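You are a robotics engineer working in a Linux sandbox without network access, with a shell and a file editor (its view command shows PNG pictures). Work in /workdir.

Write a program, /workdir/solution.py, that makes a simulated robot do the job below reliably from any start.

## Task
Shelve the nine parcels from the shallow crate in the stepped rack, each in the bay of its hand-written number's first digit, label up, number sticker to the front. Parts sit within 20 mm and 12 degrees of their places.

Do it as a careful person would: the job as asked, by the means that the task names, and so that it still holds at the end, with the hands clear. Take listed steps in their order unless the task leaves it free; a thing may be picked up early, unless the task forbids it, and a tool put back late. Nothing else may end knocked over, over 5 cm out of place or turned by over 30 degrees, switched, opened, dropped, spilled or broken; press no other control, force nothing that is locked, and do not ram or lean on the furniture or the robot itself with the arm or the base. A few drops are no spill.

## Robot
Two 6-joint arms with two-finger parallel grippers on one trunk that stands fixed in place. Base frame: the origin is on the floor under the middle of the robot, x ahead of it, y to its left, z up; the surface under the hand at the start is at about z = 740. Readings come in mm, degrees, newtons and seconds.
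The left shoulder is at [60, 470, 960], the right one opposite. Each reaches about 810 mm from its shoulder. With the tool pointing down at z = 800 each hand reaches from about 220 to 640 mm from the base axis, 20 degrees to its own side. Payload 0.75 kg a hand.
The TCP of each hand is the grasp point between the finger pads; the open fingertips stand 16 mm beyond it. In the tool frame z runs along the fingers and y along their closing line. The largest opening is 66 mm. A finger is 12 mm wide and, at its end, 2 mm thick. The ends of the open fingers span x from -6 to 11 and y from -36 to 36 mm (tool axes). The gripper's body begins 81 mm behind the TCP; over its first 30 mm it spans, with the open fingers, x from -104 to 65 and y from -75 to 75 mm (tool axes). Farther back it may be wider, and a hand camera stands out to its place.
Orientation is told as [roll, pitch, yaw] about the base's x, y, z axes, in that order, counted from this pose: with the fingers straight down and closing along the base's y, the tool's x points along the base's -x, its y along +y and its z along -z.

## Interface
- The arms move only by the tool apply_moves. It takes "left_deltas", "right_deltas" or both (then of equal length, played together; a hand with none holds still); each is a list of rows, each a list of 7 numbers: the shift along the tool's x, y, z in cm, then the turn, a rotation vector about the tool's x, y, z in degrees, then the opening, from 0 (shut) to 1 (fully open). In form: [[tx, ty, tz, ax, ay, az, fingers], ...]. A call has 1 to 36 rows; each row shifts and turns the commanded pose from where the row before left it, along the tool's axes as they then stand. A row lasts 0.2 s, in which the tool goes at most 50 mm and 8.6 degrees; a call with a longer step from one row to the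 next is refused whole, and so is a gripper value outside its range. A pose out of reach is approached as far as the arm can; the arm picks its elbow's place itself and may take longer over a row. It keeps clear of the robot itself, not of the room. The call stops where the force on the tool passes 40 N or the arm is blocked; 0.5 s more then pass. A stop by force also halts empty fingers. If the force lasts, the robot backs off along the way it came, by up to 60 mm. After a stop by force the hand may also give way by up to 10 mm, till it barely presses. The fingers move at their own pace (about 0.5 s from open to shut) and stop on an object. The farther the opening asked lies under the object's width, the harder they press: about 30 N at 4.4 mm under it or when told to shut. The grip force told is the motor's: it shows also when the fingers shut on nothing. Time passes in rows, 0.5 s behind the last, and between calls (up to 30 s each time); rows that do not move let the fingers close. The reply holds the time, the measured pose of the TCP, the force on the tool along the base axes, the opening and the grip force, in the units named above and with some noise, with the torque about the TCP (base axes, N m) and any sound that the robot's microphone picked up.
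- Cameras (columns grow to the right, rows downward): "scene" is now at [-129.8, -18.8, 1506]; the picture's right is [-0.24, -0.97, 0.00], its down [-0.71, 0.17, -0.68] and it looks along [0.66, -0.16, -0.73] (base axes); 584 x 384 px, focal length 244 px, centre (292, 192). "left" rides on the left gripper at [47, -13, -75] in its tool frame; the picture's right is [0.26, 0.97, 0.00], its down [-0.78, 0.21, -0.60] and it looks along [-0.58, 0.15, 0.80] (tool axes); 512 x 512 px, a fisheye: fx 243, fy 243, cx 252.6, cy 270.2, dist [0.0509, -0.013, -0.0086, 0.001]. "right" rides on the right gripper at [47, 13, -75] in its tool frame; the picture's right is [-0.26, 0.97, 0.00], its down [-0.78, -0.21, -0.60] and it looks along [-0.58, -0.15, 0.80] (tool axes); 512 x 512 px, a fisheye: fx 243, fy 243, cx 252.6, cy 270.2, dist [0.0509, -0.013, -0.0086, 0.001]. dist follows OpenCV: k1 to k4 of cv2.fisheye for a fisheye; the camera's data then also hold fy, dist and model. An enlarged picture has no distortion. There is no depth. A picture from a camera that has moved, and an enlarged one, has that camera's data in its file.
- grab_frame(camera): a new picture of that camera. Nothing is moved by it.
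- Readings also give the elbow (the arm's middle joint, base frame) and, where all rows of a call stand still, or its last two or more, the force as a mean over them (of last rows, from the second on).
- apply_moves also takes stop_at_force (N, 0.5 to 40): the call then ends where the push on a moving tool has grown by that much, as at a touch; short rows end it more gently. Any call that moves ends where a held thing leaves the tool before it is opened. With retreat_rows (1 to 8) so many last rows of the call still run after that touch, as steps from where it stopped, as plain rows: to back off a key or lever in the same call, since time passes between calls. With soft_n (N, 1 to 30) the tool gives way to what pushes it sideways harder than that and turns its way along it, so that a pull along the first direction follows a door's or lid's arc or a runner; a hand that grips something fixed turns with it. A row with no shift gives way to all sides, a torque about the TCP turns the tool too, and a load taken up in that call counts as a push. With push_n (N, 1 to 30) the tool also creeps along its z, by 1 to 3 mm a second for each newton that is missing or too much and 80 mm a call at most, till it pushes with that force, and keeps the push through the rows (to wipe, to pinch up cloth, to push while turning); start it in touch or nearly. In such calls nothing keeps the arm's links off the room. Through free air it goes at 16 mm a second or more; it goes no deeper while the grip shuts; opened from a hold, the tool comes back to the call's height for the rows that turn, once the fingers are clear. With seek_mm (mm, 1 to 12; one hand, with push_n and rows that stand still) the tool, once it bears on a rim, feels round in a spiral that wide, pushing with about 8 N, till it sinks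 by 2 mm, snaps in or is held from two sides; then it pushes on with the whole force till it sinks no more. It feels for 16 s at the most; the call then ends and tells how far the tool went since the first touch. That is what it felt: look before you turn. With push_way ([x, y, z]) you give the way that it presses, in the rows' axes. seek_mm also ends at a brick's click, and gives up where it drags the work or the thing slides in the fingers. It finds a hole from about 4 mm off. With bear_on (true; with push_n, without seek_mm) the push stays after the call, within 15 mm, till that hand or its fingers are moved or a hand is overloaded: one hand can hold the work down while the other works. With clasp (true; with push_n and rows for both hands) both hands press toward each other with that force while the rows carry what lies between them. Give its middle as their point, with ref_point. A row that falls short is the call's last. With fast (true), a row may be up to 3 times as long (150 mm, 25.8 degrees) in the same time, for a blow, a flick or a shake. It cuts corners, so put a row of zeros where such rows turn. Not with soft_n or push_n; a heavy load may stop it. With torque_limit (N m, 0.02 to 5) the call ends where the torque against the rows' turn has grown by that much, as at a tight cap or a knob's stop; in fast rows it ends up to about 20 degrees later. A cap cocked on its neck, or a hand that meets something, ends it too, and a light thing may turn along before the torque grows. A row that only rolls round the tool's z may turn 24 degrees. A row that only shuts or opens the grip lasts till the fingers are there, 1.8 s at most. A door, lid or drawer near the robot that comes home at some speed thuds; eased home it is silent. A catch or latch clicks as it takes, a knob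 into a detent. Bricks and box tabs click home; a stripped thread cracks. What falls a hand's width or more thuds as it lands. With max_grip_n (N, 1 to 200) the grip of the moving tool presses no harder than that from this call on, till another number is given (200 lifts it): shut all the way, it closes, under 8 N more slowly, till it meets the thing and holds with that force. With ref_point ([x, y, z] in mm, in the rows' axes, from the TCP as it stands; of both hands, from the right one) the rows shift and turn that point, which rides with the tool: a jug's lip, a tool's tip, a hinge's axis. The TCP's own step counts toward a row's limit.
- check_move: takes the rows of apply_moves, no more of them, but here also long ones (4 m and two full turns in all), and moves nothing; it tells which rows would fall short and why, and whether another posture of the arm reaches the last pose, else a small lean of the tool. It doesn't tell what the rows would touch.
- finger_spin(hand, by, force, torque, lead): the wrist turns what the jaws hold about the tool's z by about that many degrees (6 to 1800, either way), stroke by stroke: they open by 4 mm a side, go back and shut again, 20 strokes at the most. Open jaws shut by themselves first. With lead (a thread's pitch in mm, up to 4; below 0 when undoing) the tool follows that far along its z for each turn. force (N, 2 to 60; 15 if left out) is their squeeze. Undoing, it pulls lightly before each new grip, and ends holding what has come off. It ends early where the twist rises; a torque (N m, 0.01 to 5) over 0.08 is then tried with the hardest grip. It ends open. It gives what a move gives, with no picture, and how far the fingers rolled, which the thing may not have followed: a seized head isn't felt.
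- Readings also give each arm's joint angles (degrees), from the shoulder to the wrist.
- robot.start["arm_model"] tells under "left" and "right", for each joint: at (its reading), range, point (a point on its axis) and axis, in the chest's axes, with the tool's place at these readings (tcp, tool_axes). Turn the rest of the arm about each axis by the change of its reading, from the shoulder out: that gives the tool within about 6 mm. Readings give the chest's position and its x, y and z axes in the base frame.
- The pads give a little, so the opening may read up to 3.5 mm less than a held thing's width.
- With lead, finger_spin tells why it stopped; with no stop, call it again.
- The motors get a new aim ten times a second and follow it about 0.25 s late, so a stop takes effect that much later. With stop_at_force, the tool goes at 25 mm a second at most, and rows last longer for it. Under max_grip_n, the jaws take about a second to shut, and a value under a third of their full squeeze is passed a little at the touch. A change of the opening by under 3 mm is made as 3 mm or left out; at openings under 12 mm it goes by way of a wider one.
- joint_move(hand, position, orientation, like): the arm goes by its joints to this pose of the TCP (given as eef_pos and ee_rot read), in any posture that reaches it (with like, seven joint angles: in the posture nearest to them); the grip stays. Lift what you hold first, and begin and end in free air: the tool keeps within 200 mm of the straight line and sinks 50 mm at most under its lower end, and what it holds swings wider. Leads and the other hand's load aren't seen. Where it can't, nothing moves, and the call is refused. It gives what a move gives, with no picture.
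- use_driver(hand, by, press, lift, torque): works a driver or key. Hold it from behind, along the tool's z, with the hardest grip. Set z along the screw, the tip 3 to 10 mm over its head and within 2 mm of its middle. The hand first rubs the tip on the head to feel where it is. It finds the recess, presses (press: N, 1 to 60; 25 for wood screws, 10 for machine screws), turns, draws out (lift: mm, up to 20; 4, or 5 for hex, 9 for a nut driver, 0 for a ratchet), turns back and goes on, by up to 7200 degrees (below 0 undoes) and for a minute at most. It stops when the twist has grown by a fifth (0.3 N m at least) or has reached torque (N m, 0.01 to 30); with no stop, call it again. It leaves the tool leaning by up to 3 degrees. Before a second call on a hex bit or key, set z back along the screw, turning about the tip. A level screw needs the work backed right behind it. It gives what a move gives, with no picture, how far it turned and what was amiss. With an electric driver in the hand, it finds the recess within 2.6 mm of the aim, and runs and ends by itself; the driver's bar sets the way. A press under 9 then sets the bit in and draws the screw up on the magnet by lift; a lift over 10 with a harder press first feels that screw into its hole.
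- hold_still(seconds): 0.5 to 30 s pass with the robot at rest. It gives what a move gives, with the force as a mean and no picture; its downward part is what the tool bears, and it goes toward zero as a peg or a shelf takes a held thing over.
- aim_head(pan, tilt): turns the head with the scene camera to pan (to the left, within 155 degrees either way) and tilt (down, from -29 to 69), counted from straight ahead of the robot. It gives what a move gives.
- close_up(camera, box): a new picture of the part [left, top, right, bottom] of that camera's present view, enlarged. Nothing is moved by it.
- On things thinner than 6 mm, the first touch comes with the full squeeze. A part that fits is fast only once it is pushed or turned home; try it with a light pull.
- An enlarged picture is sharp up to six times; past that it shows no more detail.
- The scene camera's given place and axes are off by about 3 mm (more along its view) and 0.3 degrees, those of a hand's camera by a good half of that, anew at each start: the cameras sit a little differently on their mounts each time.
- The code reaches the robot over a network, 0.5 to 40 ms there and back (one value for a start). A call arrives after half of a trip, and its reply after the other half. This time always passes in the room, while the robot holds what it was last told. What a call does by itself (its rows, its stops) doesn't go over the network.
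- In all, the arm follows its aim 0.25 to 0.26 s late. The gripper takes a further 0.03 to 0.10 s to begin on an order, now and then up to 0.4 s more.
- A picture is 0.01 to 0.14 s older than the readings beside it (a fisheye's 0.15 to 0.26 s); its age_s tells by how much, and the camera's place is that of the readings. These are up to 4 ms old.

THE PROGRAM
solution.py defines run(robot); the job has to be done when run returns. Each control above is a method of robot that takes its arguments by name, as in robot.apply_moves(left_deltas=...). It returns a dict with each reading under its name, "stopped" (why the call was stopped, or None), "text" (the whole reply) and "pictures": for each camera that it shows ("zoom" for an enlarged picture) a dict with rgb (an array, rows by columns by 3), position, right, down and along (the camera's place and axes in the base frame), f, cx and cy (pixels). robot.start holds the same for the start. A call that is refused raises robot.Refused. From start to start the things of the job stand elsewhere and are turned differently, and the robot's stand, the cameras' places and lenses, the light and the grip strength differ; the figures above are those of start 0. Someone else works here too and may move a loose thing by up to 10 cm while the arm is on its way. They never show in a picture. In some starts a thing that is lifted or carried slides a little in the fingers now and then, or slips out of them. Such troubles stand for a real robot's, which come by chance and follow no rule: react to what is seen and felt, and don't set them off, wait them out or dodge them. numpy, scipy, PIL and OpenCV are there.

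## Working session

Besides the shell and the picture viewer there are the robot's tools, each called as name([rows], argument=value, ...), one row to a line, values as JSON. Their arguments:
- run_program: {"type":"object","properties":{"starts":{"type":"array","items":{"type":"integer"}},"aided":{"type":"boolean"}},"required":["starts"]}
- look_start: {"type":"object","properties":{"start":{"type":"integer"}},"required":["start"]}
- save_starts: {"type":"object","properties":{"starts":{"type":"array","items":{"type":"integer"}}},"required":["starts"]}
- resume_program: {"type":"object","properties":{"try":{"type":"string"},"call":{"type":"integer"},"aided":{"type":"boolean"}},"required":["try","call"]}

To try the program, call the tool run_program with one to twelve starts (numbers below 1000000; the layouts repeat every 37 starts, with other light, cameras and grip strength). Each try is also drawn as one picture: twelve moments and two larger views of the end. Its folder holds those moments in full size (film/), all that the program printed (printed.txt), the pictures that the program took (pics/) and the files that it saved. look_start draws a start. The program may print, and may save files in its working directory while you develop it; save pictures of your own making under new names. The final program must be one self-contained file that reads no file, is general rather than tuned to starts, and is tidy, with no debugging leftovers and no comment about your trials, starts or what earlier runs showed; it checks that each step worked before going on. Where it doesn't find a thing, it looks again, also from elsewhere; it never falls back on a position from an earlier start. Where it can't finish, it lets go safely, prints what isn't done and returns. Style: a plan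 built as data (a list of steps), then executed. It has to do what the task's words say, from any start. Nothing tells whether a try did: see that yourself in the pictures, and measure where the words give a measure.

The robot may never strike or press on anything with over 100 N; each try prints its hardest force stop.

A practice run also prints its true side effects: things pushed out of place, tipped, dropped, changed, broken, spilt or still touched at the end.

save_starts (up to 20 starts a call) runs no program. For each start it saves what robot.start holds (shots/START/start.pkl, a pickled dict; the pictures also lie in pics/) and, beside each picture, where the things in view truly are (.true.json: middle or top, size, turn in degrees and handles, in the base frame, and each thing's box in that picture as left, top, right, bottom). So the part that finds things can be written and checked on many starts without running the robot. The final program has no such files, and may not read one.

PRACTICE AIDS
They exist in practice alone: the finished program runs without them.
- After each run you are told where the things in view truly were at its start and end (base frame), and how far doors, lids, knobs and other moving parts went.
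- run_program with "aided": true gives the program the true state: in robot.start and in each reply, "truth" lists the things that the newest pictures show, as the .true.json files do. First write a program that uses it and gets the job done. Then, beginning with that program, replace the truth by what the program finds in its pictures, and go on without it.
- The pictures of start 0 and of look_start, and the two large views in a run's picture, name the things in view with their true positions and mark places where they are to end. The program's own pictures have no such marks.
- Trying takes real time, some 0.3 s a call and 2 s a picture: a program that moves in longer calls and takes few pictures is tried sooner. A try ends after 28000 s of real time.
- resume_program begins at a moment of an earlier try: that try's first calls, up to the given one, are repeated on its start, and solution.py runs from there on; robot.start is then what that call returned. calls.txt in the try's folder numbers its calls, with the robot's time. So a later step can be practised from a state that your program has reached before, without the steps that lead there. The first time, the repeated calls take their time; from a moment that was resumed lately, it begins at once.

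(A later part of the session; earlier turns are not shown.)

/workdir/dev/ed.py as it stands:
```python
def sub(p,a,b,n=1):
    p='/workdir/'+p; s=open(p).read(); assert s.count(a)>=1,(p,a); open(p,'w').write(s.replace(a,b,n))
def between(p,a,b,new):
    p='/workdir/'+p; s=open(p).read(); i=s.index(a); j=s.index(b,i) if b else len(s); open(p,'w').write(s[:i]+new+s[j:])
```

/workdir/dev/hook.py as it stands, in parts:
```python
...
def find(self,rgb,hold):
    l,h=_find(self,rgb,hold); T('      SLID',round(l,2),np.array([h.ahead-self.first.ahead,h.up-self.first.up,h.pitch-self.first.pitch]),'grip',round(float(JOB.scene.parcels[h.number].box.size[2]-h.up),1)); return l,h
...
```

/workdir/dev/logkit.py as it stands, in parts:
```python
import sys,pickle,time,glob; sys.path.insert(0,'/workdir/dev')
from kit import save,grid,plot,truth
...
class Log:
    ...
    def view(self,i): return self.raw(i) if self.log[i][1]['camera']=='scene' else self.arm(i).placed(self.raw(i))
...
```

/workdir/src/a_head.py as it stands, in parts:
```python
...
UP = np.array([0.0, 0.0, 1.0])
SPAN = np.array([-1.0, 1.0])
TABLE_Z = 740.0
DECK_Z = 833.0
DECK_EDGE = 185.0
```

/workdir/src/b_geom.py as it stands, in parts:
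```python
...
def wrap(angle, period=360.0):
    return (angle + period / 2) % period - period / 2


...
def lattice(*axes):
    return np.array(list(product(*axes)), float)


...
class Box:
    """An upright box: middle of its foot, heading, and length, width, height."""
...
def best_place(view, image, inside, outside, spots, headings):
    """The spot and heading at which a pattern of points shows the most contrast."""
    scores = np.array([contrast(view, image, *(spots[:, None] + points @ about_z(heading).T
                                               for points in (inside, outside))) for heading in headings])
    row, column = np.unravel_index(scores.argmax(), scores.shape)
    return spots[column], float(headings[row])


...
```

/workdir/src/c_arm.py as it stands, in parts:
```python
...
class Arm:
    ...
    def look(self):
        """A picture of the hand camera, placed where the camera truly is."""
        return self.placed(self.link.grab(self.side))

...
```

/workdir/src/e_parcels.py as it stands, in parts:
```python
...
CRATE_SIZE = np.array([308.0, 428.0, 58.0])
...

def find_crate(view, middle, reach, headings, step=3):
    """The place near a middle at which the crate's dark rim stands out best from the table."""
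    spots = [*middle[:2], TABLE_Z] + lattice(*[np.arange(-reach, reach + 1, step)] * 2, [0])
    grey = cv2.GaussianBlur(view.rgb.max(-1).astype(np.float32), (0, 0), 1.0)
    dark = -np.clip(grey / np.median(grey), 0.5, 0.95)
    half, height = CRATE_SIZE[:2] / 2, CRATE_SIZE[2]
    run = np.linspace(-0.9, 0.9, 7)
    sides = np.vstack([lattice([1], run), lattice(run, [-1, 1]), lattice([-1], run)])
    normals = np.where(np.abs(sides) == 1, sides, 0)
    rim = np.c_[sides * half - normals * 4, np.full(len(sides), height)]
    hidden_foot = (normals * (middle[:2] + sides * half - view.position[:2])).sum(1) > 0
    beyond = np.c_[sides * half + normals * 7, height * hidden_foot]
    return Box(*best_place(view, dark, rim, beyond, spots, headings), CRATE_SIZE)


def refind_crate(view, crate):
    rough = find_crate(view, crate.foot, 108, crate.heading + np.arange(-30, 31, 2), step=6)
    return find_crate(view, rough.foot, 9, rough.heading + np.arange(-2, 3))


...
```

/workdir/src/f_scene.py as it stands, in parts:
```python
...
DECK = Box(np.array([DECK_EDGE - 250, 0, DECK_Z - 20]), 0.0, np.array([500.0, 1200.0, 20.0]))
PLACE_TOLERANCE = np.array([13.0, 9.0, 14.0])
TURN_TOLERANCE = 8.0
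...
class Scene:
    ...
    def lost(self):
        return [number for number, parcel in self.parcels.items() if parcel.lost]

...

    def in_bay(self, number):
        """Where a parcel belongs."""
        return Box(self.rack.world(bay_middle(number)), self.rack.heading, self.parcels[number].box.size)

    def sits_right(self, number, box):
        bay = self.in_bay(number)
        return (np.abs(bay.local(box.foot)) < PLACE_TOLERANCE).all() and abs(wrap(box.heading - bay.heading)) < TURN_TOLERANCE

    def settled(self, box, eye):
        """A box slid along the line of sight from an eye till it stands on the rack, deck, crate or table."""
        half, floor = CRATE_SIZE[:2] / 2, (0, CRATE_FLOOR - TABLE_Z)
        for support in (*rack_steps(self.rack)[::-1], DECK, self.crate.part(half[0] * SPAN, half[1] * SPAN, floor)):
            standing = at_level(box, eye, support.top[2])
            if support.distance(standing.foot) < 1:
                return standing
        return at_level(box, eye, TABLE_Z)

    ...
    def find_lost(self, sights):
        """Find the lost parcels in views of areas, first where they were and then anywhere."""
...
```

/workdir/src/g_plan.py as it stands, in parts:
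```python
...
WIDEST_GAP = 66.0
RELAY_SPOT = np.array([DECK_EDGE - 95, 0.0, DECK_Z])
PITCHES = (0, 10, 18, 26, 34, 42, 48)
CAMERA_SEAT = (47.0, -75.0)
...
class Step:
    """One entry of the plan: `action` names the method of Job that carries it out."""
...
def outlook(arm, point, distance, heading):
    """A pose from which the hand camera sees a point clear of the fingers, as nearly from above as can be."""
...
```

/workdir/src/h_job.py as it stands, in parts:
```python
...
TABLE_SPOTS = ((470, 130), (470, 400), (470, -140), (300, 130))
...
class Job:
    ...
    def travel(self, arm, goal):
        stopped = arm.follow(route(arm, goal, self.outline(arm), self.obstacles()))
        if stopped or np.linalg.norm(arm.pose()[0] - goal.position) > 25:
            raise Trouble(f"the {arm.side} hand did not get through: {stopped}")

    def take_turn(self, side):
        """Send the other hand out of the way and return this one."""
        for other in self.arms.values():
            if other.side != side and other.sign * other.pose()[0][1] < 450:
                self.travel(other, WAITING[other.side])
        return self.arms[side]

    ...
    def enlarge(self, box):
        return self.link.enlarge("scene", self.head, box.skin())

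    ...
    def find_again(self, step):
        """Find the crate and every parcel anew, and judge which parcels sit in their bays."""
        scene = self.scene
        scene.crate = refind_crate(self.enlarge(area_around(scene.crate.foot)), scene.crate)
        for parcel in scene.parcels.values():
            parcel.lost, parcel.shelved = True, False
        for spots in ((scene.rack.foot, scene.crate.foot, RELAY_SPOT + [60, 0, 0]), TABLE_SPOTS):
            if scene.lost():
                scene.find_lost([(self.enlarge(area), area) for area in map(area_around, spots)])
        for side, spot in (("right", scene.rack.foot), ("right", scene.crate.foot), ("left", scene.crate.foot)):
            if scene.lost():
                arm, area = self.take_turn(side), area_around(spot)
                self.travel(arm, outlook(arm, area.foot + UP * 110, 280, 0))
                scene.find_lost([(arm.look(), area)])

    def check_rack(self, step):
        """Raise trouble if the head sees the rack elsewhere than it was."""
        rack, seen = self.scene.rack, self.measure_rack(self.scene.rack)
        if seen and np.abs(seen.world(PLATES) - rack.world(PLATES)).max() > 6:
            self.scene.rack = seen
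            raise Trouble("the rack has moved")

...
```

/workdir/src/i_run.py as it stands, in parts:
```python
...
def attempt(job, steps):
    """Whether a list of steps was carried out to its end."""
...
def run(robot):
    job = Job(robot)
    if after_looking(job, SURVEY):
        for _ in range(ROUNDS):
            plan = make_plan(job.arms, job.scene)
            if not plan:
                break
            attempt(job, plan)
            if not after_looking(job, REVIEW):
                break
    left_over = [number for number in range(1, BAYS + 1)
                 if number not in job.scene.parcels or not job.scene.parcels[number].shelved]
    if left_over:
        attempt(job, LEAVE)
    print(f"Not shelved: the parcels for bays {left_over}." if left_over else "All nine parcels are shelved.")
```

```bash
cd /workdir && python - <<'E'
import sys; sys.path.insert(0,'/workdir/dev')
from ed import *
between('src/e_parcels.py','def find_crate(','def refind_crate','''def find_crate(view, middle, reach, headings, step=3):
    """The place near a middle at which the crate's dark rim, at the back and sides, stands out best from the table."""
    spots = [*middle[:2], TABLE_Z] + lattice(*[np.arange(-reach, reach + 1, step)] * 2, [0])
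    grey = cv2.GaussianBlur(view.rgb.max(-1).astype(np.float32), (0, 0), 1.0)
    dark = -np.log(np.clip(grey / np.percentile(grey, 70), 0.3, 1))
    run = np.linspace(-0.9, 0.9, 11)
    sides = np.vstack([lattice([1], run, [0]), lattice(run, SPAN, [0])])
    rim, outward = (sides / 2 + UP) * CRATE_SIZE, 4 * np.trunc(sides)
    return Box(*best_place(view, dark, rim - outward, rim + outward, spots, headings), CRATE_SIZE)


''')
sub('src/f_scene.py','PLACE_TOLERANCE = np.array([13.0, 9.0, 14.0])','PLACE_TOLERANCE = 16.0')
between('src/f_scene.py','        return (np.abs(bay.local','    def settled','''        return (np.linalg.norm(box.foot - bay.foot) < PLACE_TOLERANCE
                and abs(wrap(box.heading - bay.heading)) < TURN_TOLERANCE)

''')
between('src/h_job.py','''        for spots in ((scene.rack.foot''','    def check_rack','''        for spots in (scene.likely_spots(), TABLE_SPOTS):
            if scene.lost():
                scene.find_lost([(self.enlarge(area), area) for area in map(area_around, spots)])

    def seek(self, step):
        """Look with a hand for the parcels that the head did not find."""
        for area in map(area_around, self.scene.likely_spots()):
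            if self.scene.lost():
                arm = self.take_turn(step.side)
                self.travel(arm, outlook(arm, area.foot + UP * 110, 280, 0))
                self.scene.find_lost([(arm.look(), area)])

''')
sub('src/f_scene.py','''    def in_bay(''','''    def likely_spots(self):
        return self.crate.foot, self.rack.foot, RELAY_SPOT + [60, 0, 0]

    def in_bay(''')
sub('src/g_plan.py','RELAY_SPOT = np.array([DECK_EDGE - 95, 0.0, DECK_Z])\n','')
sub('src/f_scene.py','PLACE_TOLERANCE =','RELAY_SPOT = np.array([DECK_EDGE - 95, 0.0, DECK_Z])\nPLACE_TOLERANCE =')
sub('src/i_run.py','''                break
    left_over''','''                break
            for step in SEEK:
                attempt(job, [step])
    left_over''')
sub('src/i_run.py','LEAVE =','SEEK = [Step("seek", "right"), Step("seek", "left")]\nLEAVE =')
E
dev/build.sh dev/hook.py; python -c "import solution"; rm -f trace.txt
```

```text
1658 solution.py
```

run_program(starts=[125,126,127,128,129,130,131,132,133,135,136,137], aided=true)

```text
start 125: the program ran to its end; ended at 740 s after 395 calls; force stops 0; side effects: none; picture: runs/020_start125/film.png
truly, at the start (base frame, mm): small parcel middle [475.0, 3.0, 776.0], turned -93.0 degrees; small parcel middle [332.0, -25.0, 784.0], turned 90.0 degrees; small parcel middle [481.0, 191.0, 774.0], turned -92.0 degrees; small parcel middle [340.0, 216.0, 780.0], turned -93.0 degrees; small parcel middle [472.0, -91.0, 778.0], turned 90.0 degrees; small parcel middle [337.0, 136.0, 786.0], turned -92.0 degrees; small parcel middle [478.0, 97.0, 782.0], turned 87.0 degrees; small parcel middle [329.0, -106.0, 775.0], turned -90.0 degrees; small parcel middle [334.0, 55.0, 773.0], turned -92.0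 degrees; stepped parcel rack middle [416.0, -425.0, 842.0], turned -90.0 degrees; shallow parcel crate middle [405.0, 53.0, 769.0], turned -92.0 degrees; battery cover middle [280.0, 345.0, 748.0], turned -3.0 degrees; battery cover middle [370.0, 345.0, 748.0], turned 3.0 degrees; battery cover middle [460.0, 345.0, 748.0], turned 1.0 degrees
truly, at the end (base frame, mm): small parcel middle [346.0, -269.0, 811.0], turned -90.0 degrees; small parcel middle [347.0, -347.0, 819.0], turned -90.0 degrees; small parcel middle [350.0, -423.0, 809.0], turned -90.0 degrees; small parcel middle [345.0, -501.0, 815.0], turned -91.0 degrees; small parcel middle [344.0, -576.0, 813.0], turned -90.0 degrees; small parcel middle [483.0, -309.0, 886.0], turned -90.0 degrees; small parcel middle [487.0, -386.0, 882.0], turned -90.0 degrees; small parcel middle [484.0, -462.0, 875.0], turned -89.0 degrees; small parcel middle [484.0, -538.0, 873.0], turned -90.0 degrees; handheld scanner middle [331.0, 645.0, 751.0], turned -92.0 degrees; handheld scanner middle [331.0, 548.0, 751.0], turned -89.0 degrees; handheld scanner middle [331.0, 742.0, 751.0], turned -87.0 degrees; handheld scanner middle [331.0, 450.0, 751.0], turned -93.0 degrees; charging dock middle [495.0, 595.0, 761.0], turned -90.0 degrees; battery cover middle [280.0, 345.0, 748.0], turned -3.0 degrees; stepped parcel rack middle [416.0, -425.0, 842.0], turned -90.0 degrees
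parcel 2 is not where it was
All nine parcels are shelved.

start 126: the program ran to its end; ended at 957 s after 510 calls; force stops 0; side effects: none; picture: runs/020_start126/film.png
truly, at the start (base frame, mm): small parcel middle [490.0, 105.0, 776.0], turned -83.0 degrees; small parcel middle [355.0, 50.0, 784.0], turned 100.0 degrees; small parcel middle [461.0, 291.0, 774.0], turned -81.0 degrees; small parcel middle [318.0, 289.0, 780.0], turned -83.0 degrees; small parcel middle [505.0, 12.0, 778.0], turned 100.0 degrees; small parcel middle [330.0, 209.0, 786.0], turned -81.0 degrees; small parcel middle [476.0, 198.0, 782.0], turned 97.0 degrees; small parcel middle [367.0, -29.0, 775.0], turned -80.0 degrees; small parcel middle [343.0, 130.0, 773.0], turned -81.0 degrees; shallow parcel crate middle [413.0, 141.0, 769.0], turned -81.0 degrees; battery cover middle [370.0, 445.0, 748.0], turned 3.0 degrees; battery cover middle [280.0, 445.0, 748.0], turned -3.0 degrees; battery cover middle [460.0, 445.0, 748.0], turned 1.0 degrees; stepped parcel rack middle [415.0, -325.0, 842.0], turned -90.0 degrees; battery cover middle [550.0, 445.0, 748.0], turned -1.0 degrees; handheld scanner middle [331.0, 550.0, 751.0], turned -93.0 degrees
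truly, at the end (base frame, mm): small parcel middle [346.0, -170.0, 811.0], turned -89.0 degrees; small parcel middle [347.0, -251.0, 819.0], turned -90.0 degrees; small parcel middle [348.0, -323.0, 809.0], turned -89.0 degrees; small parcel middle [348.0, -397.0, 815.0], turned -90.0 degrees; small parcel middle [348.0, -476.0, 813.0], turned -90.0 degrees; small parcel middle [485.0, -209.0, 886.0], turned -90.0 degrees; small parcel middle [482.0, -284.0, 882.0], turned -90.0 degrees; small parcel middle [481.0, -360.0, 875.0], turned -87.0 degrees; small parcel middle [485.0, -437.0, 873.0], turned -90.0 degrees; handheld scanner middle [331.0, 648.0, 751.0], turned -89.0 degrees; handheld scanner middle [331.0, 550.0, 751.0], turned -93.0 degrees; handheld scanner middle [331.0, 745.0, 751.0], turned -92.0 degrees; battery cover middle [280.0, 445.0, 748.0], turned -3.0 degrees; battery cover middle [370.0, 445.0, 748.0], turned 3.0 degrees; charging dock middle [495.0, 695.0, 761.0], turned -90.0 degrees; battery cover middle [460.0, 445.0, 748.0], turned 1.0 degrees
parcel 1 is not where it was
the fingers met something beside parcel 7
the fingers met something beside parcel 7
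the fingers met something beside parcel 7
All nine parcels are shelved.

start 127: the program ran to its end; ended at 878 s after 474 calls; force stops 0; side effects: none; picture: runs/020_start127/film.png
truly, at the start (base frame, mm): small parcel middle [533.0, 129.0, 776.0], turned -94.0 degrees; small parcel middle [390.0, 102.0, 784.0], turned 89.0 degrees; small parcel middle [541.0, 317.0, 774.0], turned -92.0 degrees; small parcel middle [400.0, 343.0, 780.0], turned -94.0 degrees; small parcel middle [529.0, 35.0, 778.0], turned 89.0 degrees; small parcel middle [396.0, 263.0, 786.0], turned -92.0 degrees; small parcel middle [537.0, 223.0, 782.0], turned 86.0 degrees; small parcel middle [386.0, 21.0, 775.0], turned -91.0 degrees; small parcel middle [393.0, 182.0, 773.0], turned -92.0 degrees; stepped parcel rack middle [365.0, -275.0, 842.0], turned -90.0 degrees; shallow parcel crate middle [464.0, 179.0, 769.0], turned -92.0 degrees; battery cover middle [320.0, 495.0, 748.0], turned 3.0 degrees; battery cover middle [410.0, 495.0, 748.0], turned 1.0 degrees; battery cover middle [230.0, 495.0, 748.0], turned -3.0 degrees
truly, at the end (base frame, mm): small parcel middle [296.0, -122.0, 811.0], turned -90.0 degrees; small parcel middle [296.0, -201.0, 819.0], turned -90.0 degrees; small parcel middle [301.0, -272.0, 809.0], turned -90.0 degrees; small parcel middle [294.0, -351.0, 815.0], turned -90.0 degrees; small parcel middle [300.0, -428.0, 813.0], turned -90.0 degrees; small parcel middle [430.0, -163.0, 886.0], turned -90.0 degrees; small parcel middle [433.0, -237.0, 882.0], turned -90.0 degrees; small parcel middle [435.0, -312.0, 875.0], turned -87.0 degrees; small parcel middle [433.0, -389.0, 873.0], turned -90.0 degrees;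 handheld scanner middle [281.0, 600.0, 751.0], turned -93.0 degrees; handheld scanner middle [281.0, 698.0, 751.0], turned -89.0 degrees; battery cover middle [320.0, 495.0, 748.0], turned 3.0 degrees; battery cover middle [230.0, 495.0, 748.0], turned -3.0 degrees; battery cover middle [410.0, 495.0, 748.0], turned 1.0 degrees; handheld scanner middle [281.0, 795.0, 751.0], turned -92.0 degrees; charging dock middle [445.0, 745.0, 761.0], turned -90.0 degrees
parcel 1 is not where it was
the right hand was stopped: stopped in row 13 (right hand): the held thing left the tool; the commanded pose is now the measured one
All nine parcels are shelved.

start 128: the program ran to its end; ended at 851 s after 456 calls; force stops 0; side effects: none; picture: runs/020_start128/film.png
truly, at the start (base frame, mm): small parcel middle [527.0, 133.0, 776.0], turned -101.0 degrees; small parcel middle [381.0, 123.0, 784.0], turned 82.0 degrees; small parcel middle [557.0, 319.0, 774.0], turned -99.0 degrees; small parcel middle [420.0, 362.0, 780.0], turned -101.0 degrees; small parcel middle [512.0, 41.0, 778.0], turned 82.0 degrees; small parcel middle [407.0, 282.0, 786.0], turned -99.0 degrees; small parcel middle [542.0, 226.0, 782.0], turned 79.0 degrees; small parcel middle [368.0, 44.0, 775.0], turned -98.0 degrees; small parcel middle [394.0, 203.0, 773.0], turned -99.0 degrees; stepped parcel rack middle [366.0, -275.0, 842.0], turned -90.0 degrees; shallow parcel crate middle [464.0, 191.0, 769.0], turned -99.0 degrees; battery cover middle [320.0, 495.0, 748.0], turned 3.0 degrees
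truly, at the end (base frame, mm): small parcel middle [297.0, -120.0, 811.0], turned -90.0 degrees; small parcel middle [300.0, -193.0, 819.0], turned -90.0 degrees; small parcel middle [296.0, -274.0, 809.0], turned -90.0 degrees; small parcel middle [296.0, -349.0, 815.0], turned -90.0 degrees; small parcel middle [294.0, -425.0, 813.0], turned -90.0 degrees; small parcel middle [437.0, -157.0, 886.0], turned -90.0 degrees; small parcel middle [433.0, -236.0, 882.0], turned -89.0 degrees; small parcel middle [435.0, -310.0, 875.0], turned -89.0 degrees; small parcel middle [435.0, -387.0, 873.0], turned -91.0 degrees; handheld scanner middle [281.0, 600.0, 751.0], turned -93.0 degrees; handheld scanner middle [281.0, 698.0, 751.0], turned -89.0 degrees; battery cover middle [320.0, 495.0, 748.0], turned 3.0 degrees; battery cover middle [230.0, 495.0, 748.0], turned -3.0 degrees; battery cover middle [410.0, 495.0, 748.0], turned 1.0 degrees; handheld scanner middle [281.0, 795.0, 751.0], turned -92.0 degrees; charging dock middle [445.0, 745.0, 761.0], turned -90.0 degrees
All nine parcels are shelved.

start 129: the program ran to its end; ended at 894 s after 478 calls; force stops 0; side effects: none; picture: runs/020_start129/film.png
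truly, at the start (base frame, mm): small parcel middle [634.0, 207.0, 776.0], turned -92.0 degrees; small parcel middle [492.0, 175.0, 784.0], turned 91.0 degrees; small parcel middle [636.0, 395.0, 774.0], turned -91.0 degrees; small parcel middle [494.0, 416.0, 780.0], turned -92.0 degrees; small parcel middle [633.0, 113.0, 778.0], turned 91.0 degrees; small parcel middle [493.0, 336.0, 786.0], turned -91.0 degrees; small parcel middle [635.0, 301.0, 782.0], turned 88.0 degrees; small parcel middle [491.0, 94.0, 775.0], turned -89.0 degrees; small parcel middle [492.0, 255.0, 773.0], turned -91.0 degrees; stepped parcel rack middle [465.0, -225.0, 842.0], turned -90.0 degrees; shallow parcel crate middle [563.0, 254.0, 769.0], turned -91.0 degrees; battery cover middle [330.0, 545.0, 748.0], turned -3.0 degrees; battery cover middle [420.0, 545.0, 748.0], turned 3.0 degrees
truly, at the end (base frame, mm): small parcel middle [397.0, -69.0, 811.0], turned -90.0 degrees; small parcel middle [393.0, -148.0, 819.0], turned -89.0 degrees; small parcel middle [399.0, -222.0, 809.0], turned -90.0 degrees; small parcel middle [395.0, -299.0, 815.0], turned -91.0 degrees; small parcel middle [394.0, -375.0, 813.0], turned -90.0 degrees; small parcel middle [534.0, -108.0, 886.0], turned -91.0 degrees; small parcel middle [532.0, -184.0, 882.0], turned -90.0 degrees; small parcel middle [536.0, -260.0, 875.0], turned -88.0 degrees; small parcel middle [534.0, -337.0, 873.0], turned -90.0 degrees; battery cover middle [330.0, 545.0, 748.0], turned -3.0 degrees; handheld scanner middle [381.0, 650.0, 751.0], turned -93.0 degrees; battery cover middle [420.0, 545.0, 748.0], turned 3.0 degrees; handheld scanner middle [381.0, 748.0, 751.0], turned -89.0 degrees; battery cover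 middle [510.0, 545.0, 748.0], turned 1.0 degrees; handheld scanner middle [381.0, 845.0, 751.0], turned -92.0 degrees
All nine parcels are shelved.

start 130: the program ran to its end; ended at 815 s after 439 calls; force stops 0; side effects: none; picture: runs/020_start130/film.png
truly, at the start (base frame, mm): small parcel middle [498.0, 50.0, 776.0], turned -89.0 degrees; small parcel middle [357.0, 10.0, 784.0], turned 94.0 degrees; small parcel middle [489.0, 238.0, 774.0], turned -87.0 degrees; small parcel middle [346.0, 251.0, 780.0], turned -89.0 degrees; small parcel middle [502.0, -44.0, 778.0], turned 94.0 degrees; small parcel middle [350.0, 171.0, 786.0], turned -87.0 degrees; small parcel middle [493.0, 144.0, 782.0], turned 91.0 degrees; small parcel middle [361.0, -71.0, 775.0], turned -86.0 degrees; small parcel middle [354.0, 90.0, 773.0], turned -87.0 degrees; stepped parcel rack middle [366.0, -375.0, 842.0], turned -90.0 degrees; shallow parcel crate middle [424.0, 94.0, 769.0], turned -87.0 degrees; battery cover middle [230.0, 395.0, 748.0], turned -3.0 degrees; battery cover middle [320.0, 395.0, 748.0], turned 3.0 degrees
truly, at the end (base frame, mm): small parcel middle [298.0, -220.0, 811.0], turned -89.0 degrees; small parcel middle [300.0, -300.0, 819.0], turned -91.0 degrees; small parcel middle [297.0, -374.0, 809.0], turned -90.0 degrees; small parcel middle [297.0, -451.0, 815.0], turned -90.0 degrees; small parcel middle [296.0, -528.0, 813.0], turned -90.0 degrees; small parcel middle [433.0, -260.0, 886.0], turned -90.0 degrees; small parcel middle [436.0, -335.0, 882.0], turned -90.0 degrees; small parcel middle [434.0, -412.0, 875.0], turned -88.0 degrees; small parcel middle [435.0, -489.0, 873.0], turned -89.0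 degrees; handheld scanner middle [281.0, 598.0, 751.0], turned -89.0 degrees; handheld scanner middle [281.0, 695.0, 751.0], turned -92.0 degrees; handheld scanner middle [281.0, 500.0, 751.0], turned -93.0 degrees; charging dock middle [445.0, 645.0, 761.0], turned -90.0 degrees; handheld scanner middle [281.0, 792.0, 751.0], turned -87.0 degrees; battery cover middle [320.0, 395.0, 748.0], turned 3.0 degrees; battery cover middle [230.0, 395.0, 748.0], turned -3.0 degrees
All nine parcels are shelved.

start 131: the program ran to its end; ended at 865 s after 463 calls; force stops 0; side effects: none; picture: runs/020_start131/film.png
truly, at the start (base frame, mm): small parcel middle [487.0, 69.0, 776.0], turned -101.0 degrees; small parcel middle [341.0, 60.0, 784.0], turned 82.0 degrees; small parcel middle [519.0, 254.0, 774.0], turned -100.0 degrees; small parcel middle [382.0, 298.0, 780.0], turned -101.0 degrees; small parcel middle [471.0, -24.0, 778.0], turned 82.0 degrees; small parcel middle [368.0, 219.0, 786.0], turned -100.0 degrees; small parcel middle [503.0, 162.0, 782.0], turned 79.0 degrees; small parcel middle [328.0, -20.0, 775.0], turned -98.0 degrees; small parcel middle [355.0, 139.0, 773.0], turned -100.0 degrees; shallow parcel crate middle [425.0, 127.0, 769.0], turned -100.0 degrees; stepped parcel rack middle [415.0, -325.0, 842.0], turned -90.0 degrees; battery cover middle [280.0, 445.0, 748.0], turned -3.0 degrees; battery cover middle [370.0, 445.0, 748.0], turned 3.0 degrees; battery cover middle [460.0, 445.0, 748.0], turned 1.0 degrees
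truly, at the end (base frame, mm): small parcel middle [346.0, -169.0, 811.0], turned -90.0 degrees; small parcel middle [349.0, -247.0, 819.0], turned -90.0 degrees; small parcel middle [349.0, -322.0, 809.0], turned -89.0 degrees; small parcel middle [350.0, -397.0, 815.0], turned -90.0 degrees; small parcel middle [345.0, -476.0, 813.0], turned -90.0 degrees; small parcel middle [483.0, -210.0, 886.0], turned -90.0 degrees; small parcel middle [483.0, -285.0, 882.0], turned -90.0 degrees; small parcel middle [483.0, -361.0, 875.0], turned -89.0 degrees; small parcel middle [486.0, -438.0, 873.0], turned -90.0 degrees; handheld scanner middle [331.0, 648.0, 751.0], turned -89.0 degrees; handheld scanner middle [331.0, 550.0, 751.0], turned -93.0 degrees; battery cover middle [280.0, 445.0, 748.0], turned -3.0 degrees; handheld scanner middle [331.0, 745.0, 751.0], turned -92.0 degrees; battery cover middle [370.0, 445.0, 748.0], turned 3.0 degrees; battery cover middle [460.0, 445.0, 748.0], turned 1.0 degrees; charging dock middle [495.0, 695.0, 761.0], turned -90.0 degrees
parcel 1 is not where it was
All nine parcels are shelved.

start 132: the program ran to its end; ended at 817 s after 443 calls; force stops 0; side effects: none; picture: runs/020_start132/film.png
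truly, at the start (base frame, mm): small parcel middle [541.0, 46.0, 776.0], turned -97.0 degrees; small parcel middle [397.0, 26.0, 784.0], turned 86.0 degrees; small parcel middle [559.0, 233.0, 774.0], turned -96.0 degrees; small parcel middle [420.0, 266.0, 780.0], turned -97.0 degrees; small parcel middle [532.0, -48.0, 778.0], turned 86.0 degrees; small parcel middle [412.0, 186.0, 786.0], turned -96.0 degrees; small parcel middle [550.0, 139.0, 782.0], turned 83.0 degrees; small parcel middle [389.0, -54.0, 775.0], turned -94.0 degrees; small parcel middle [404.0, 106.0, 773.0], turned -96.0 degrees; shallow parcel crate middle [475.0, 99.0, 769.0], turned -96.0 degrees; battery cover middle [320.0, 395.0, 748.0], turned 3.0 degrees; battery cover middle [410.0, 395.0, 748.0], turned 1.0 degrees; battery cover middle [230.0, 395.0, 748.0], turned -3.0 degrees; stepped parcel rack middle [365.0, -375.0, 842.0], turned -90.0 degrees; battery cover middle [500.0, 395.0, 748.0], turned -1.0 degrees
truly, at the end (base frame, mm): small parcel middle [297.0, -222.0, 811.0], turned -90.0 degrees; small parcel middle [301.0, -301.0, 819.0], turned -90.0 degrees; small parcel middle [302.0, -373.0, 809.0], turned -90.0 degrees; small parcel middle [297.0, -450.0, 815.0], turned -90.0 degrees; small parcel middle [298.0, -528.0, 813.0], turned -90.0 degrees; small parcel middle [436.0, -258.0, 886.0], turned -91.0 degrees; small parcel middle [434.0, -336.0, 882.0], turned -90.0 degrees; small parcel middle [437.0, -413.0, 875.0], turned -88.0 degrees; small parcel middle [438.0, -489.0, 873.0], turned -90.0 degrees; handheld scanner middle [281.0, 598.0, 751.0], turned -89.0 degrees; handheld scanner middle [281.0, 500.0, 751.0], turned -93.0 degrees; handheld scanner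 middle [281.0, 695.0, 751.0], turned -92.0 degrees; charging dock middle [445.0, 645.0, 761.0], turned -90.0 degrees; handheld scanner middle [281.0, 792.0, 751.0], turned -87.0 degrees; battery cover middle [320.0, 395.0, 748.0], turned 3.0 degrees; battery cover middle [230.0, 395.0, 748.0], turned -3.0 degrees
All nine parcels are shelved.

start 133: the program ran to its end; ended at 871 s after 468 calls; force stops 0; side effects: none; picture: runs/020_start133/film.png
truly, at the start (base frame, mm): small parcel middle [527.0, 31.0, 776.0], turned -103.0 degrees; small parcel middle [381.0, 26.0, 784.0], turned 80.0 degrees; small parcel middle [565.0, 215.0, 774.0], turned -101.0 degrees; small parcel middle [429.0, 263.0, 780.0], turned -103.0 degrees; small parcel middle [508.0, -61.0, 778.0], turned 80.0 degrees; small parcel middle [413.0, 184.0, 786.0], turned -101.0 degrees; small parcel middle [546.0, 123.0, 782.0], turned 77.0 degrees; small parcel middle [365.0, -52.0, 775.0], turned -100.0 degrees; small parcel middle [397.0, 105.0, 773.0], turned -101.0 degrees; shallow parcel crate middle [467.0, 91.0, 769.0], turned -101.0 degrees; stepped parcel rack middle [366.0, -375.0, 842.0], turned -90.0 degrees; battery cover middle [320.0, 395.0, 748.0], turned 3.0 degrees; battery cover middle [230.0, 395.0, 748.0], turned -3.0 degrees; battery cover middle [410.0, 395.0, 748.0], turned 1.0 degrees; battery cover middle [500.0, 395.0, 748.0], turned -1.0 degrees
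truly, at the end (base frame, mm): small parcel middle [295.0, -224.0, 811.0], turned -89.0 degrees; small parcel middle [299.0, -303.0, 819.0], turned -90.0 degrees; small parcel middle [299.0, -376.0, 809.0], turned -90.0 degrees; small parcel middle [298.0, -454.0, 815.0], turned -90.0 degrees; small parcel middle [295.0, -531.0, 813.0], turned -90.0 degrees; small parcel middle [436.0, -261.0, 886.0], turned -90.0 degrees; small parcel middle [430.0, -336.0, 882.0], turned -90.0 degrees; small parcel middle [434.0, -413.0, 875.0], turned -88.0 degrees; small parcel middle [434.0, -489.0, 873.0], turned -89.0 degrees; handheld scanner middle [281.0, 598.0, 751.0], turned -89.0 degrees; handheld scanner middle [281.0, 695.0, 751.0], turned -92.0 degrees; handheld scanner middle [281.0, 500.0, 751.0], turned -93.0 degrees; charging dock middle [445.0, 645.0, 761.0], turned -90.0 degrees; handheld scanner middle [281.0, 792.0, 751.0], turned -87.0 degrees; battery cover middle [320.0, 395.0, 748.0], turned 3.0 degrees; battery cover middle [230.0, 395.0, 748.0], turned -3.0 degrees
the fingers met something beside parcel 1
All nine parcels are shelved.

start 135: the program ran to its end; ended at 744 s after 397 calls; force stops 0; side effects: none; picture: runs/020_start135/film.png
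truly, at the start (base frame, mm): small parcel middle [456.0, 48.0, 776.0], turned -99.0 degrees; small parcel middle [311.0, 33.0, 784.0], turned 84.0 degrees; small parcel middle [481.0, 234.0, 774.0], turned -98.0 degrees; small parcel middle [343.0, 273.0, 780.0], turned -99.0 degrees; small parcel middle [444.0, -45.0, 778.0], turned 84.0 degrees; small parcel middle [332.0, 193.0, 786.0], turned -98.0 degrees; small parcel middle [469.0, 141.0, 782.0], turned 81.0 degrees; small parcel middle [301.0, -46.0, 775.0], turned -96.0 degrees; small parcel middle [322.0, 113.0, 773.0], turned -98.0 degrees; shallow parcel crate middle [392.0, 104.0, 769.0], turned -98.0 degrees; stepped parcel rack middle [366.0, -375.0, 842.0], turned -90.0 degrees; battery cover middle [230.0, 395.0, 748.0], turned -3.0 degrees; battery cover middle [320.0, 395.0, 748.0], turned 3.0 degrees
truly, at the end (base frame, mm): small parcel middle [295.0, -221.0, 811.0], turned -90.0 degrees; small parcel middle [296.0, -297.0, 819.0], turned -90.0 degrees; small parcel middle [296.0, -373.0, 809.0], turned -89.0 degrees; small parcel middle [295.0, -449.0, 815.0], turned -91.0 degrees; small parcel middle [295.0, -526.0, 813.0], turned -89.0 degrees; small parcel middle [435.0, -257.0, 886.0], turned -90.0 degrees; small parcel middle [437.0, -334.0, 882.0], turned -90.0 degrees; small parcel middle [432.0, -410.0, 875.0], turned -89.0 degrees; small parcel middle [433.0, -487.0, 873.0], turned -91.0 degrees; handheld scanner middle [281.0, 598.0, 751.0], turned -89.0 degrees; handheld scanner middle [281.0, 695.0, 751.0], turned -92.0 degrees; handheld scanner middle [281.0, 500.0, 751.0], turned -93.0 degrees; charging dock middle [445.0, 645.0, 761.0], turned -90.0 degrees; handheld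 scanner middle [281.0, 792.0, 751.0], turned -87.0 degrees; battery cover middle [320.0, 395.0, 748.0], turned 3.0 degrees; battery cover middle [230.0, 395.0, 748.0], turned -3.0 degrees
All nine parcels are shelved.

start 136: the program ran to its end; ended at 740 s after 396 calls; force stops 0; side effects: none; picture: runs/020_start136/film.png
truly, at the start (base frame, mm): small parcel middle [511.0, 67.0, 776.0], turned -76.0 degrees; small parcel middle [384.0, -4.0, 784.0], turned 107.0 degrees; small parcel middle [460.0, 248.0, 774.0], turned -74.0 degrees; small parcel middle [318.0, 229.0, 780.0], turned -76.0 degrees; small parcel middle [537.0, -23.0, 778.0], turned 107.0 degrees; small parcel middle [340.0, 151.0, 786.0], turned -74.0 degrees; small parcel middle [485.0, 158.0, 782.0], turned 104.0 degrees; small parcel middle [406.0, -81.0, 775.0], turned -73.0 degrees; small parcel middle [362.0, 74.0, 773.0], turned -74.0 degrees; shallow parcel crate middle [430.0, 93.0, 769.0], turned -74.0 degrees; battery cover middle [410.0, 395.0, 748.0], turned 1.0 degrees; battery cover middle [320.0, 395.0, 748.0], turned 3.0 degrees; battery cover middle [500.0, 395.0, 748.0], turned -1.0 degrees; battery cover middle [230.0, 395.0, 748.0], turned -3.0 degrees; stepped parcel rack middle [366.0, -375.0, 842.0], turned -90.0 degrees; handheld scanner middle [281.0, 500.0, 751.0], turned -93.0 degrees
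truly, at the end (base frame, mm): small parcel middle [297.0, -219.0, 811.0], turned -90.0 degrees; small parcel middle [300.0, -297.0, 819.0], turned -90.0 degrees; small parcel middle [297.0, -373.0, 809.0], turned -89.0 degrees; small parcel middle [298.0, -451.0, 815.0], turned -91.0 degrees; small parcel middle [296.0, -528.0, 813.0], turned -90.0 degrees; small parcel middle [433.0, -258.0, 886.0], turned -91.0 degrees; small parcel middle [436.0, -335.0, 882.0], turned -90.0 degrees; small parcel middle [438.0, -412.0, 875.0], turned -90.0 degrees; small parcel middle [438.0, -489.0, 873.0], turned -90.0 degrees; handheld scanner middle [281.0, 598.0, 751.0], turned -89.0 degrees; handheld scanner middle [281.0, 695.0, 751.0], turned -92.0 degrees; handheld scanner middle [281.0, 500.0, 751.0], turned -93.0 degrees; charging dock middle [445.0, 645.0, 761.0], turned -90.0 degrees; handheld scanner middle [281.0, 792.0, 751.0], turned -87.0 degrees; battery cover middle [320.0, 395.0, 748.0], turned 3.0 degrees; battery cover middle [230.0, 395.0, 748.0], turned -3.0 degrees
All nine parcels are shelved.

start 137: the program ran to its end; ended at 809 s after 438 calls; force stops 0; side effects: none; picture: runs/020_start137/film.png
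truly, at the start (base frame, mm): small parcel middle [476.0, 83.0, 776.0], turned -87.0 degrees; small parcel middle [337.0, 38.0, 784.0], turned 96.0 degrees; small parcel middle [460.0, 270.0, 774.0], turned -85.0 degrees; small parcel middle [317.0, 278.0, 780.0], turned -87.0 degrees; small parcel middle [484.0, -10.0, 778.0], turned 96.0 degrees; small parcel middle [323.0, 198.0, 786.0], turned -85.0 degrees; small parcel middle [468.0, 177.0, 782.0], turned 93.0 degrees; small parcel middle [344.0, -42.0, 775.0], turned -84.0 degrees; small parcel middle [330.0, 118.0, 773.0], turned -85.0 degrees; stepped parcel rack middle [416.0, -325.0, 842.0], turned -90.0 degrees; shallow parcel crate middle [401.0, 124.0, 769.0], turned -85.0 degrees; battery cover middle [370.0, 445.0, 748.0], turned 3.0 degrees; battery cover middle [280.0, 445.0, 748.0], turned -3.0 degrees; battery cover middle [460.0, 445.0, 748.0], turned 1.0 degrees; battery cover middle [550.0, 445.0, 748.0], turned -1.0 degrees; handheld scanner middle [331.0, 550.0, 751.0], turned -93.0 degrees
truly, at the end (base frame, mm): small parcel middle [346.0, -171.0, 811.0], turned -90.0 degrees; small parcel middle [348.0, -245.0, 819.0], turned -89.0 degrees; small parcel middle [347.0, -324.0, 809.0], turned -88.0 degrees; small parcel middle [347.0, -401.0, 815.0], turned -90.0 degrees; small parcel middle [350.0, -476.0, 813.0], turned -90.0 degrees; small parcel middle [484.0, -211.0, 886.0], turned -91.0 degrees; small parcel middle [487.0, -286.0, 882.0], turned -90.0 degrees; small parcel middle [484.0, -362.0, 875.0], turned -89.0 degrees; small parcel middle [483.0, -438.0, 873.0], turned -89.0 degrees; handheld scanner middle [331.0, 550.0, 751.0], turned -93.0 degrees; handheld scanner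 middle [331.0, 648.0, 751.0], turned -89.0 degrees; battery cover middle [280.0, 445.0, 748.0], turned -3.0 degrees; handheld scanner middle [331.0, 745.0, 751.0], turned -92.0 degrees; battery cover middle [370.0, 445.0, 748.0], turned 3.0 degrees; battery cover middle [460.0, 445.0, 748.0], turned 1.0 degrees; charging dock middle [495.0, 695.0, 761.0], turned -90.0 degrees
parcel 4 is not where it was
All nine parcels are shelved.
```

```bash
cd /workdir; cp solution.py dev/solution_020.py; python dev/ev.py '020_*' | grep -v "ASSIGN\|^PLAN $\|cpu" | cut -c1-190 | awk '/AGAIN/{print substr($0,1,150);next}{print}'
```

```text
===== /workdir/runs/020_start125
PLAN r1@34 l3@0 r3@0 r2@0 l7@0 r7@0 l6@0 r6@0 l4@0 r4@0 r9@26 r5@0 r8@0
  88 pick right 3 False 0     LOCATE 0.98 shift [-0.1 -8.7  0. ] 0.0
 112 pick right 2 False 0     LOCATE 0.23 shift [-12.9  -9.2  10. ] -6.0
 112 pick right 2 False 0     TROUBLE parcel 2 is not where it was
 122 find_again None None False 0.0 AGAIN {9: [332.0, 61.0, 745.0], 4: [336.0, 222.0, 745.0], 7: [475.0, 103.0, 745.0], 1: [-1.0, 6.0], 3: [2.0, 3.0],
PLAN r2b@18 r2@0 l7@0 r7@0 l6@0 r6@0 l4@0 r4@0 r9@26 r8@0 r5@0
 158 shelve right 2 False 0.0 SLID 0.97 [-0.5 12.5  2. ] grip 3.5
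 244 pick right 6 False 0     LOCATE 0.97 shift [  0.8 -10.2  -2. ] 0.5
 256 shelve right 6 False 0.0 SLID 0.9 [-0.5  4.5  0. ] grip 9.5
 291 pick right 4 False 0     LOCATE 0.98 shift [  0.3 -12.   -2. ] 1.5
 395 find_again None None False 0.0 AGAIN {9: [-1.0, 4.0], 4: [-1.0, 1.0], 7: [3.0, 4.0], 1: [-1.0, 6.0], 3: [2.0, 3.0], 6: [-2.0, 4.0], 2: [1.0, 2.0]
===== /workdir/runs/020_start126
PLAN l1@10 r1@0 l3@0 r3@0 l2@0 r2@0 l7@0 r7@0 l6@0 r6@0 l4b@0 r4@0 r8@0 r5b@42 r5@0 l9@0 r9@0
  39 pick left 1 False 10     LOCATE 0.38 shift [27.2 -8.2 -4. ] -2.0
  39 pick left 1 False 10     TROUBLE parcel 1 is not where it was
  49 find_again None None False 0.0 AGAIN {9: [339.0, 126.0, 745.0], 4: [315.0, 284.0, 745.0], 3: [456.0, 285.0, 745.0], 1: [490.0, 131.0, 745.0], 7: 
PLAN l3@0 r3@0 l2@0 r2@0 l7@0 r7@0 l1@0 r1@0 l6@0 r6@0 l4@0 r4@0 r8@0 r5b@42 r5@0 l9@0 r9@0
 154 pick left 7 False 0      TROUBLE the fingers met something beside parcel 7
 164 find_again None None False 0.0 AGAIN {9: [339.0, 126.0, 745.0], 4: [316.0, 284.0, 745.0], 3: [-0.0, 2.0], 1: [492.0, 130.0, 745.0], 7: [472.0, 19
PLAN l7b@18 r7@0 l1@0 r1@0 l6@0 r6@0 l4b@0 r4@0 r8@0 r5b@42 r5@0 l9@0 r9@0
 171 pick left 7 True 18      TROUBLE the fingers met something beside parcel 7
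 181 find_again None None False 0.0 AGAIN {9: [339.0, 126.0, 745.0], 4: [316.0, 284.0, 745.0], 3: [-0.0, 2.0], 1: [494.0, 126.0, 745.0], 7: [472.0, 19
PLAN l7b@0 r7@0 l1@0 r1@0 r8@0 r5b@42 r5@0 l6@0 r6@0 l4b@0 r4@0 l9@0 r9@0
 188 pick left 7 True 0       TROUBLE the fingers met something beside parcel 7
 198 find_again None None False 0.0 AGAIN {9: [339.0, 126.0, 745.0], 4: [316.0, 284.0, 745.0], 3: [-0.0, 2.0], 1: [496.0, 124.0, 745.0], 7: [473.0, 18
PLAN l7b@0 r7@0 l1@0 r1@0 l6@0 r6@0 l4b@0 r4@0 r8@0 r5b@42 r5@0 l9@0 r9@0
 292 shelve right 1 False 0.0 TRUTH-OTHER 2 [ 347. -245.  819.  -90.    0.] -> [ 347. -251.  819.  -90.    0.]
 422 pick right 5 True 42     SLID 0.36 [-17.   -8.5 -19. ] grip 24.4
 424 relay right 5 False 0.0  SLID 0.28 [-17.   -9.5 -18. ] grip 25.4
 510 find_again None None False 0.0 AGAIN {9: [-1.0, 4.0], 4: [2.0, 4.0], 3: [-0.0, 2.0], 1: [-2.0, 4.0], 7: [-4.0, 6.0], 6: [-1.0, 2.0], 2: [-0.0, -2
===== /workdir/runs/020_start127
PLAN l1@10 r1@0 l3@0 r3@0 l2@0 r2@0 l6@0 r6@0 l4@0 r4@0 r8@18 l5b@34 r5@0 l9@0 r9@0 l7b@0 r7@0
  39 pick left 1 False 10     LOCATE 0.63 shift [ 9.1 28.4 -2. ] 6.0
  39 pick left 1 False 10     TROUBLE parcel 1 is not where it was
  49 find_again None None False 0.0 AGAIN {3: [534.0, 318.0, 745.0], 9: [388.0, 184.0, 745.0], 7: [531.0, 227.0, 745.0], 1: [539.0, 159.0, 745.0], 6: 
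PLAN l3@0 r3@0 l2@0 r2@0 r8@18 l7b@0 r7@0 l1@10 r1@0 l6@0 r6@0 l4@0 r4@0 l5b@34 r5@0 l9@0 r9@0
  62 relay left 3 False 0.0   SLID 0.91 [-0.5  5.5  2. ] grip 5.9
 119 pick right 2 False 0     LOCATE 0.95 shift [ 2.3 -9.5 -2. ] 0.5
 150 pick right 8 False 18    TEXT ['heard: thud']
 150 pick right 8 False 18    TROUBLE the right hand was stopped: stopped in row 13 (right hand): the held thing left the tool; the commanded pose is now the measured one
 156 find_rack None None False 54 TRUTH-OTHER 8 [386.  21. 775. -91.   0.] -> [392.  22. 775. -98.   0.]
 161 find_again None None False 0.0 AGAIN {3: [3.0, 3.0], 9: [388.0, 184.0, 745.0], 7: [531.0, 227.0, 745.0], 1: [539.0, 159.0, 745.0], 6: [392.0, 263
PLAN r8@18 l7b@0 r7@0 l1@10 r1@0 l6@0 r6@0 l4@0 r4@0 l5b@34 r5@0 l9@0 r9@0
 203 relay left 7 False 0.0   SLID 0.91 [-0.5  6.   1. ] grip 9.0
 317 shelve right 6 False 0.0 SLID 0.96 [0. 4. 0.] grip 11.9
 341 relay left 4 False 0.0   SLID 0.95 [0.  3.5 1. ] grip 9.9
 410 shelve right 5 False 0.0 SLID 0.94 [0.5 4.5 1. ] grip 11.5
 419 shelve right 5 False 0.0 LOCATE 0.92 shift [ 8.3 -1.8 -2. ] 0.0
 443 pick right 9 False 0     LOCATE 0.98 shift [  1.9 -10.2  -2. ] 0.5
 455 shelve right 9 False 0.0 SLID 0.95 [0.  8.5 0. ] grip 3.9
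 471 find_again None None False 0.0 REFIND_CRATE (array([ -3., -12.,   0.]), 0.0)
 474 find_again None None False 0.0 AGAIN {3: [3.0, 3.0], 9: [-2.0, 1.0], 7: [-1.0, -1.0], 1: [-1.0, 1.0], 6: [-5.0, -2.0], 4: [-1.0, -1.0], 2: [-0.0,
===== /workdir/runs/020_start128
PLAN l1@10 r1@0 l3@0 r3@0 l2@0 r2@0 l6@0 r6@0 l4@0 r4@0 l5b@26 r5@0 r8@26 l9@0 r9@0 l7b@0 r7@0
 456 find_again None None False 0.0 AGAIN {9: [-6.0, 7.0], 1: [-1.0, 3.0], 4: [-3.0, 4.0], 6: [-3.0, 4.0], 2: [2.0, 6.0], 3: [-4.0, 2.0], 7: [-7.0, 2.
===== /workdir/runs/020_start129
PLAN l3@10 r3@0 l2@0 r2@0 l1@26 r1@0 l8@10 r8@0 l7b@18 r7@10 l6@0 r6@26 l4@0 r4@0 l5b@48 r5@0 l9@0 r9@0
 151 relay left 1 False 0.0   SLID 0.84 [ 0.5  7.  -2. ] grip 7.9
 249 relay left 7 False 0.0   SLID 0.75 [1.  5.5 1. ] grip 10.0
 259 pick right 7 False 10    LOCATE 0.96 shift [ 0.2  8.4 -4. ] -1.5
 273 shelve right 7 False 0.0 SLID 0.7 [-1.   3.5 -2. ] grip 10.7
 389 pick left 5 True 48      SLID 0.29 [-9.5 15.   8. ] grip 2.0
 391 relay left 5 False 0.0   SLID 0.4 [-0.5  1.   0. ] grip 16.0
 478 find_again None None False 0.0 AGAIN {9: [-5.0, 3.0], 6: [-5.0, 2.0], 3: [-0.0, 3.0], 1: [-2.0, 3.0], 4: [-3.0, 3.0], 7: [-6.0, 5.0], 2: [-4.0, 1
===== /workdir/runs/020_start130
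PLAN l3@0 r3@0 r2@0 l1@26 r1@0 r8@0 l7@0 r7@0 l6@0 r6@0 l4b@0 r4@0 l9@0 r9@0 r5b@26 r5@0
 439 find_again None None False 0.0 AGAIN {7: [-2.0, 5.0], 9: [-3.0, 3.0], 4: [-1.0, 2.0], 1: [0.0, 3.0], 6: [-6.0, 1.0], 3: [-2.0, 2.0], 2: [3.0, -1.
===== /workdir/runs/020_start131
PLAN l1@10 r1@0 l3@0 r3@0 l2@0 r2@0 l6@0 r6@0 l4@0 r4@0 r5b@26 r5@0 r8@0 l9@0 r9@0 l7b@0 r7@0
  39 pick left 1 False 10     LOCATE 0.38 shift [26.  -9.9 -4. ] -2.0
  39 pick left 1 False 10     TROUBLE parcel 1 is not where it was
  49 find_again None None False 0.0 AGAIN {9: [354.0, 133.0, 745.0], 1: [500.0, 88.0, 745.0], 7: [501.0, 157.0, 745.0], 6: [367.0, 211.0, 745.0], 4: [
PLAN l3@0 r3@0 l2@0 r2@0 l7b@0 r7@0 l1@10 r1@0 r5b@26 r5@0 l6@0 r6@0 l4@0 r4@0 r8@0 l9@0 r9@0
 126 pick right 2 False 0     LOCATE 0.94 shift [  3.7 -11.1  -4. ] -0.5
 174 pick right 7 False 0     LOCATE 0.98 shift [-3.2 11.5 -6. ] -0.5
 463 find_again None None False 0.0 AGAIN {9: [1.0, 2.0], 1: [-1.0, 5.0], 7: [-2.0, 2.0], 6: [-3.0, 2.0], 4: [4.0, 3.0], 3: [2.0, 3.0], 2: [2.0, 3.0],
===== /workdir/runs/020_start132
PLAN l3@0 r3@0 l2@0 r2@0 l1@34 r1@0 r5b@34 r5@0 l6@0 r6@0 r8@0 l4@0 r4@0 l9@0 r9@0 l7b@10 r7@0
 443 find_again None None False 0.0 AGAIN {9: [3.0, 1.0], 4: [-0.0, 0.0], 6: [1.0, 2.0], 3: [5.0, 1.0], 7: [1.0, -1.0], 1: [0.0, 1.0], 2: [6.0, -4.0],
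===== /workdir/runs/020_start133
PLAN l3@10 r3@0 l2@0 r2@0 l1@34 r1@0 l6@0 r6@0 l9@0 r9@0 l4@0 r4@0 r5b@26 r5@0 r8@0 l7b@18 r7@0
  38 pick left 3 False 10     LOCATE 0.97 shift [-20.1 -20.7   0. ] -0.5
  45 pick left 3 False 10     TRUTH-OTHER 7 [546. 123. 782.  77.   0.] -> [545. 112. 782.  83.   0.]
  61 pick right 3 False 0     LOCATE 0.97 shift [ 3.1 -8.8 -2. ] 0.0
 109 pick right 2 False 0     LOCATE 0.94 shift [ 1.9 -8.8  0. ] 0.0
 138 pick left 1 False 34     TROUBLE the fingers met something beside parcel 1
 148 find_again None None False 0.0 AGAIN {9: [392.0, 103.0, 745.0], 1: [521.0, 28.0, 745.0], 3: [1.0, -1.0], 7: [539.0, 113.0, 745.0], 6: [408.0, 181
PLAN l7b@18 r7@0 l1@34 r1@0 l6@0 r6@0 l4@0 r4@0 l9@0 r9@0 r5b@26 r5@0 r8@0
 245 shelve right 1 False 0.0 TRUTH-OTHER 2 [ 299. -296.  819.  -91.    0.] -> [ 299. -303.  819.  -90.    0.]
 320 pick right 4 False 0     LOCATE 0.97 shift [ 3.3 -8.3 -2. ] 1.0
 333 shelve right 4 False 0.0 SLID 0.86 [ 0.  11.5  2. ] grip 4.0
 468 find_again None None False 0.0 AGAIN {9: [-4.0, 3.0], 1: [-3.0, 0.0], 3: [0.0, -1.0], 7: [-6.0, 2.0], 6: [-1.0, 1.0], 4: [0.0, -2.0], 2: [2.0, -4
===== /workdir/runs/020_start135
PLAN l1@10 r1@0 r5@0 l3@0 r3@0 r2@0 l6@0 r6@0 l4b@0 r4@0 r8@0 l9@0 r9@0 l7@0 r7@0
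 397 find_again None None False 0.0 AGAIN {9: [-5.0, 6.0], 4: [-3.0, 5.0], 3: [-3.0, 3.0], 1: [-2.0, 2.0], 6: [-4.0, 4.0], 7: [-2.0, 7.0], 2: [-2.0, 1
===== /workdir/runs/020_start136
PLAN l3@0 r3@0 r2@0 l1@26 r1@0 l7@0 r7@0 l6@0 r6@0 l4b@0 r4@0 r5b@34 r5@0 r8@0 r9@26
  62 pick right 3 False 0     LOCATE 0.96 shift [ 1.1 -8.6 -4. ] -0.5
 225 pick right 6 False 0     LOCATE 0.96 shift [ -0.1 -11.6  -4. ] 1.0
 304 pick right 5 True 34     SLID 0.39 [-9.5  3.  -3. ] grip 10.0
 396 find_again None None False 0.0 AGAIN {3: [-1.0, 3.0], 4: [-0.0, 2.0], 7: [-2.0, 4.0], 6: [-4.0, 3.0], 9: [-0.0, 3.0], 1: [-0.0, 4.0], 2: [3.0, 0.
===== /workdir/runs/020_start137
PLAN l1@10 r1@0 l3@0 r3@0 r2@0 r8@0 l7@0 r7@0 l6@0 r6@0 l4b@0 r4@0 r5b@26 r5@0 l9@0 r9@0
 276 pick left 4 True 0       LOCATE 0.29 shift [ 21.2 -20.8   0. ] 0.5
 276 pick left 4 True 0       TROUBLE parcel 4 is not where it was
 286 find_again None None False 0.0 AGAIN {9: [334.0, 117.0, 745.0], 6: [-1.0, -1.0], 4: [317.0, 217.0, 745.0], 1: [-0.0, 2.0], 2: [2.0, 3.0], 3: [-1.
PLAN l9@0 r9@0 l4@0 r4@0 r5b@26 r5@0
 438 find_again None None False 0.0 AGAIN {9: [-3.0, 2.0], 6: [-1.0, -0.0], 4: [1.0, 0.0], 1: [-0.0, 2.0], 2: [2.0, 3.0], 3: [-1.0, 1.0], 8: [-1.0, 2.
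```

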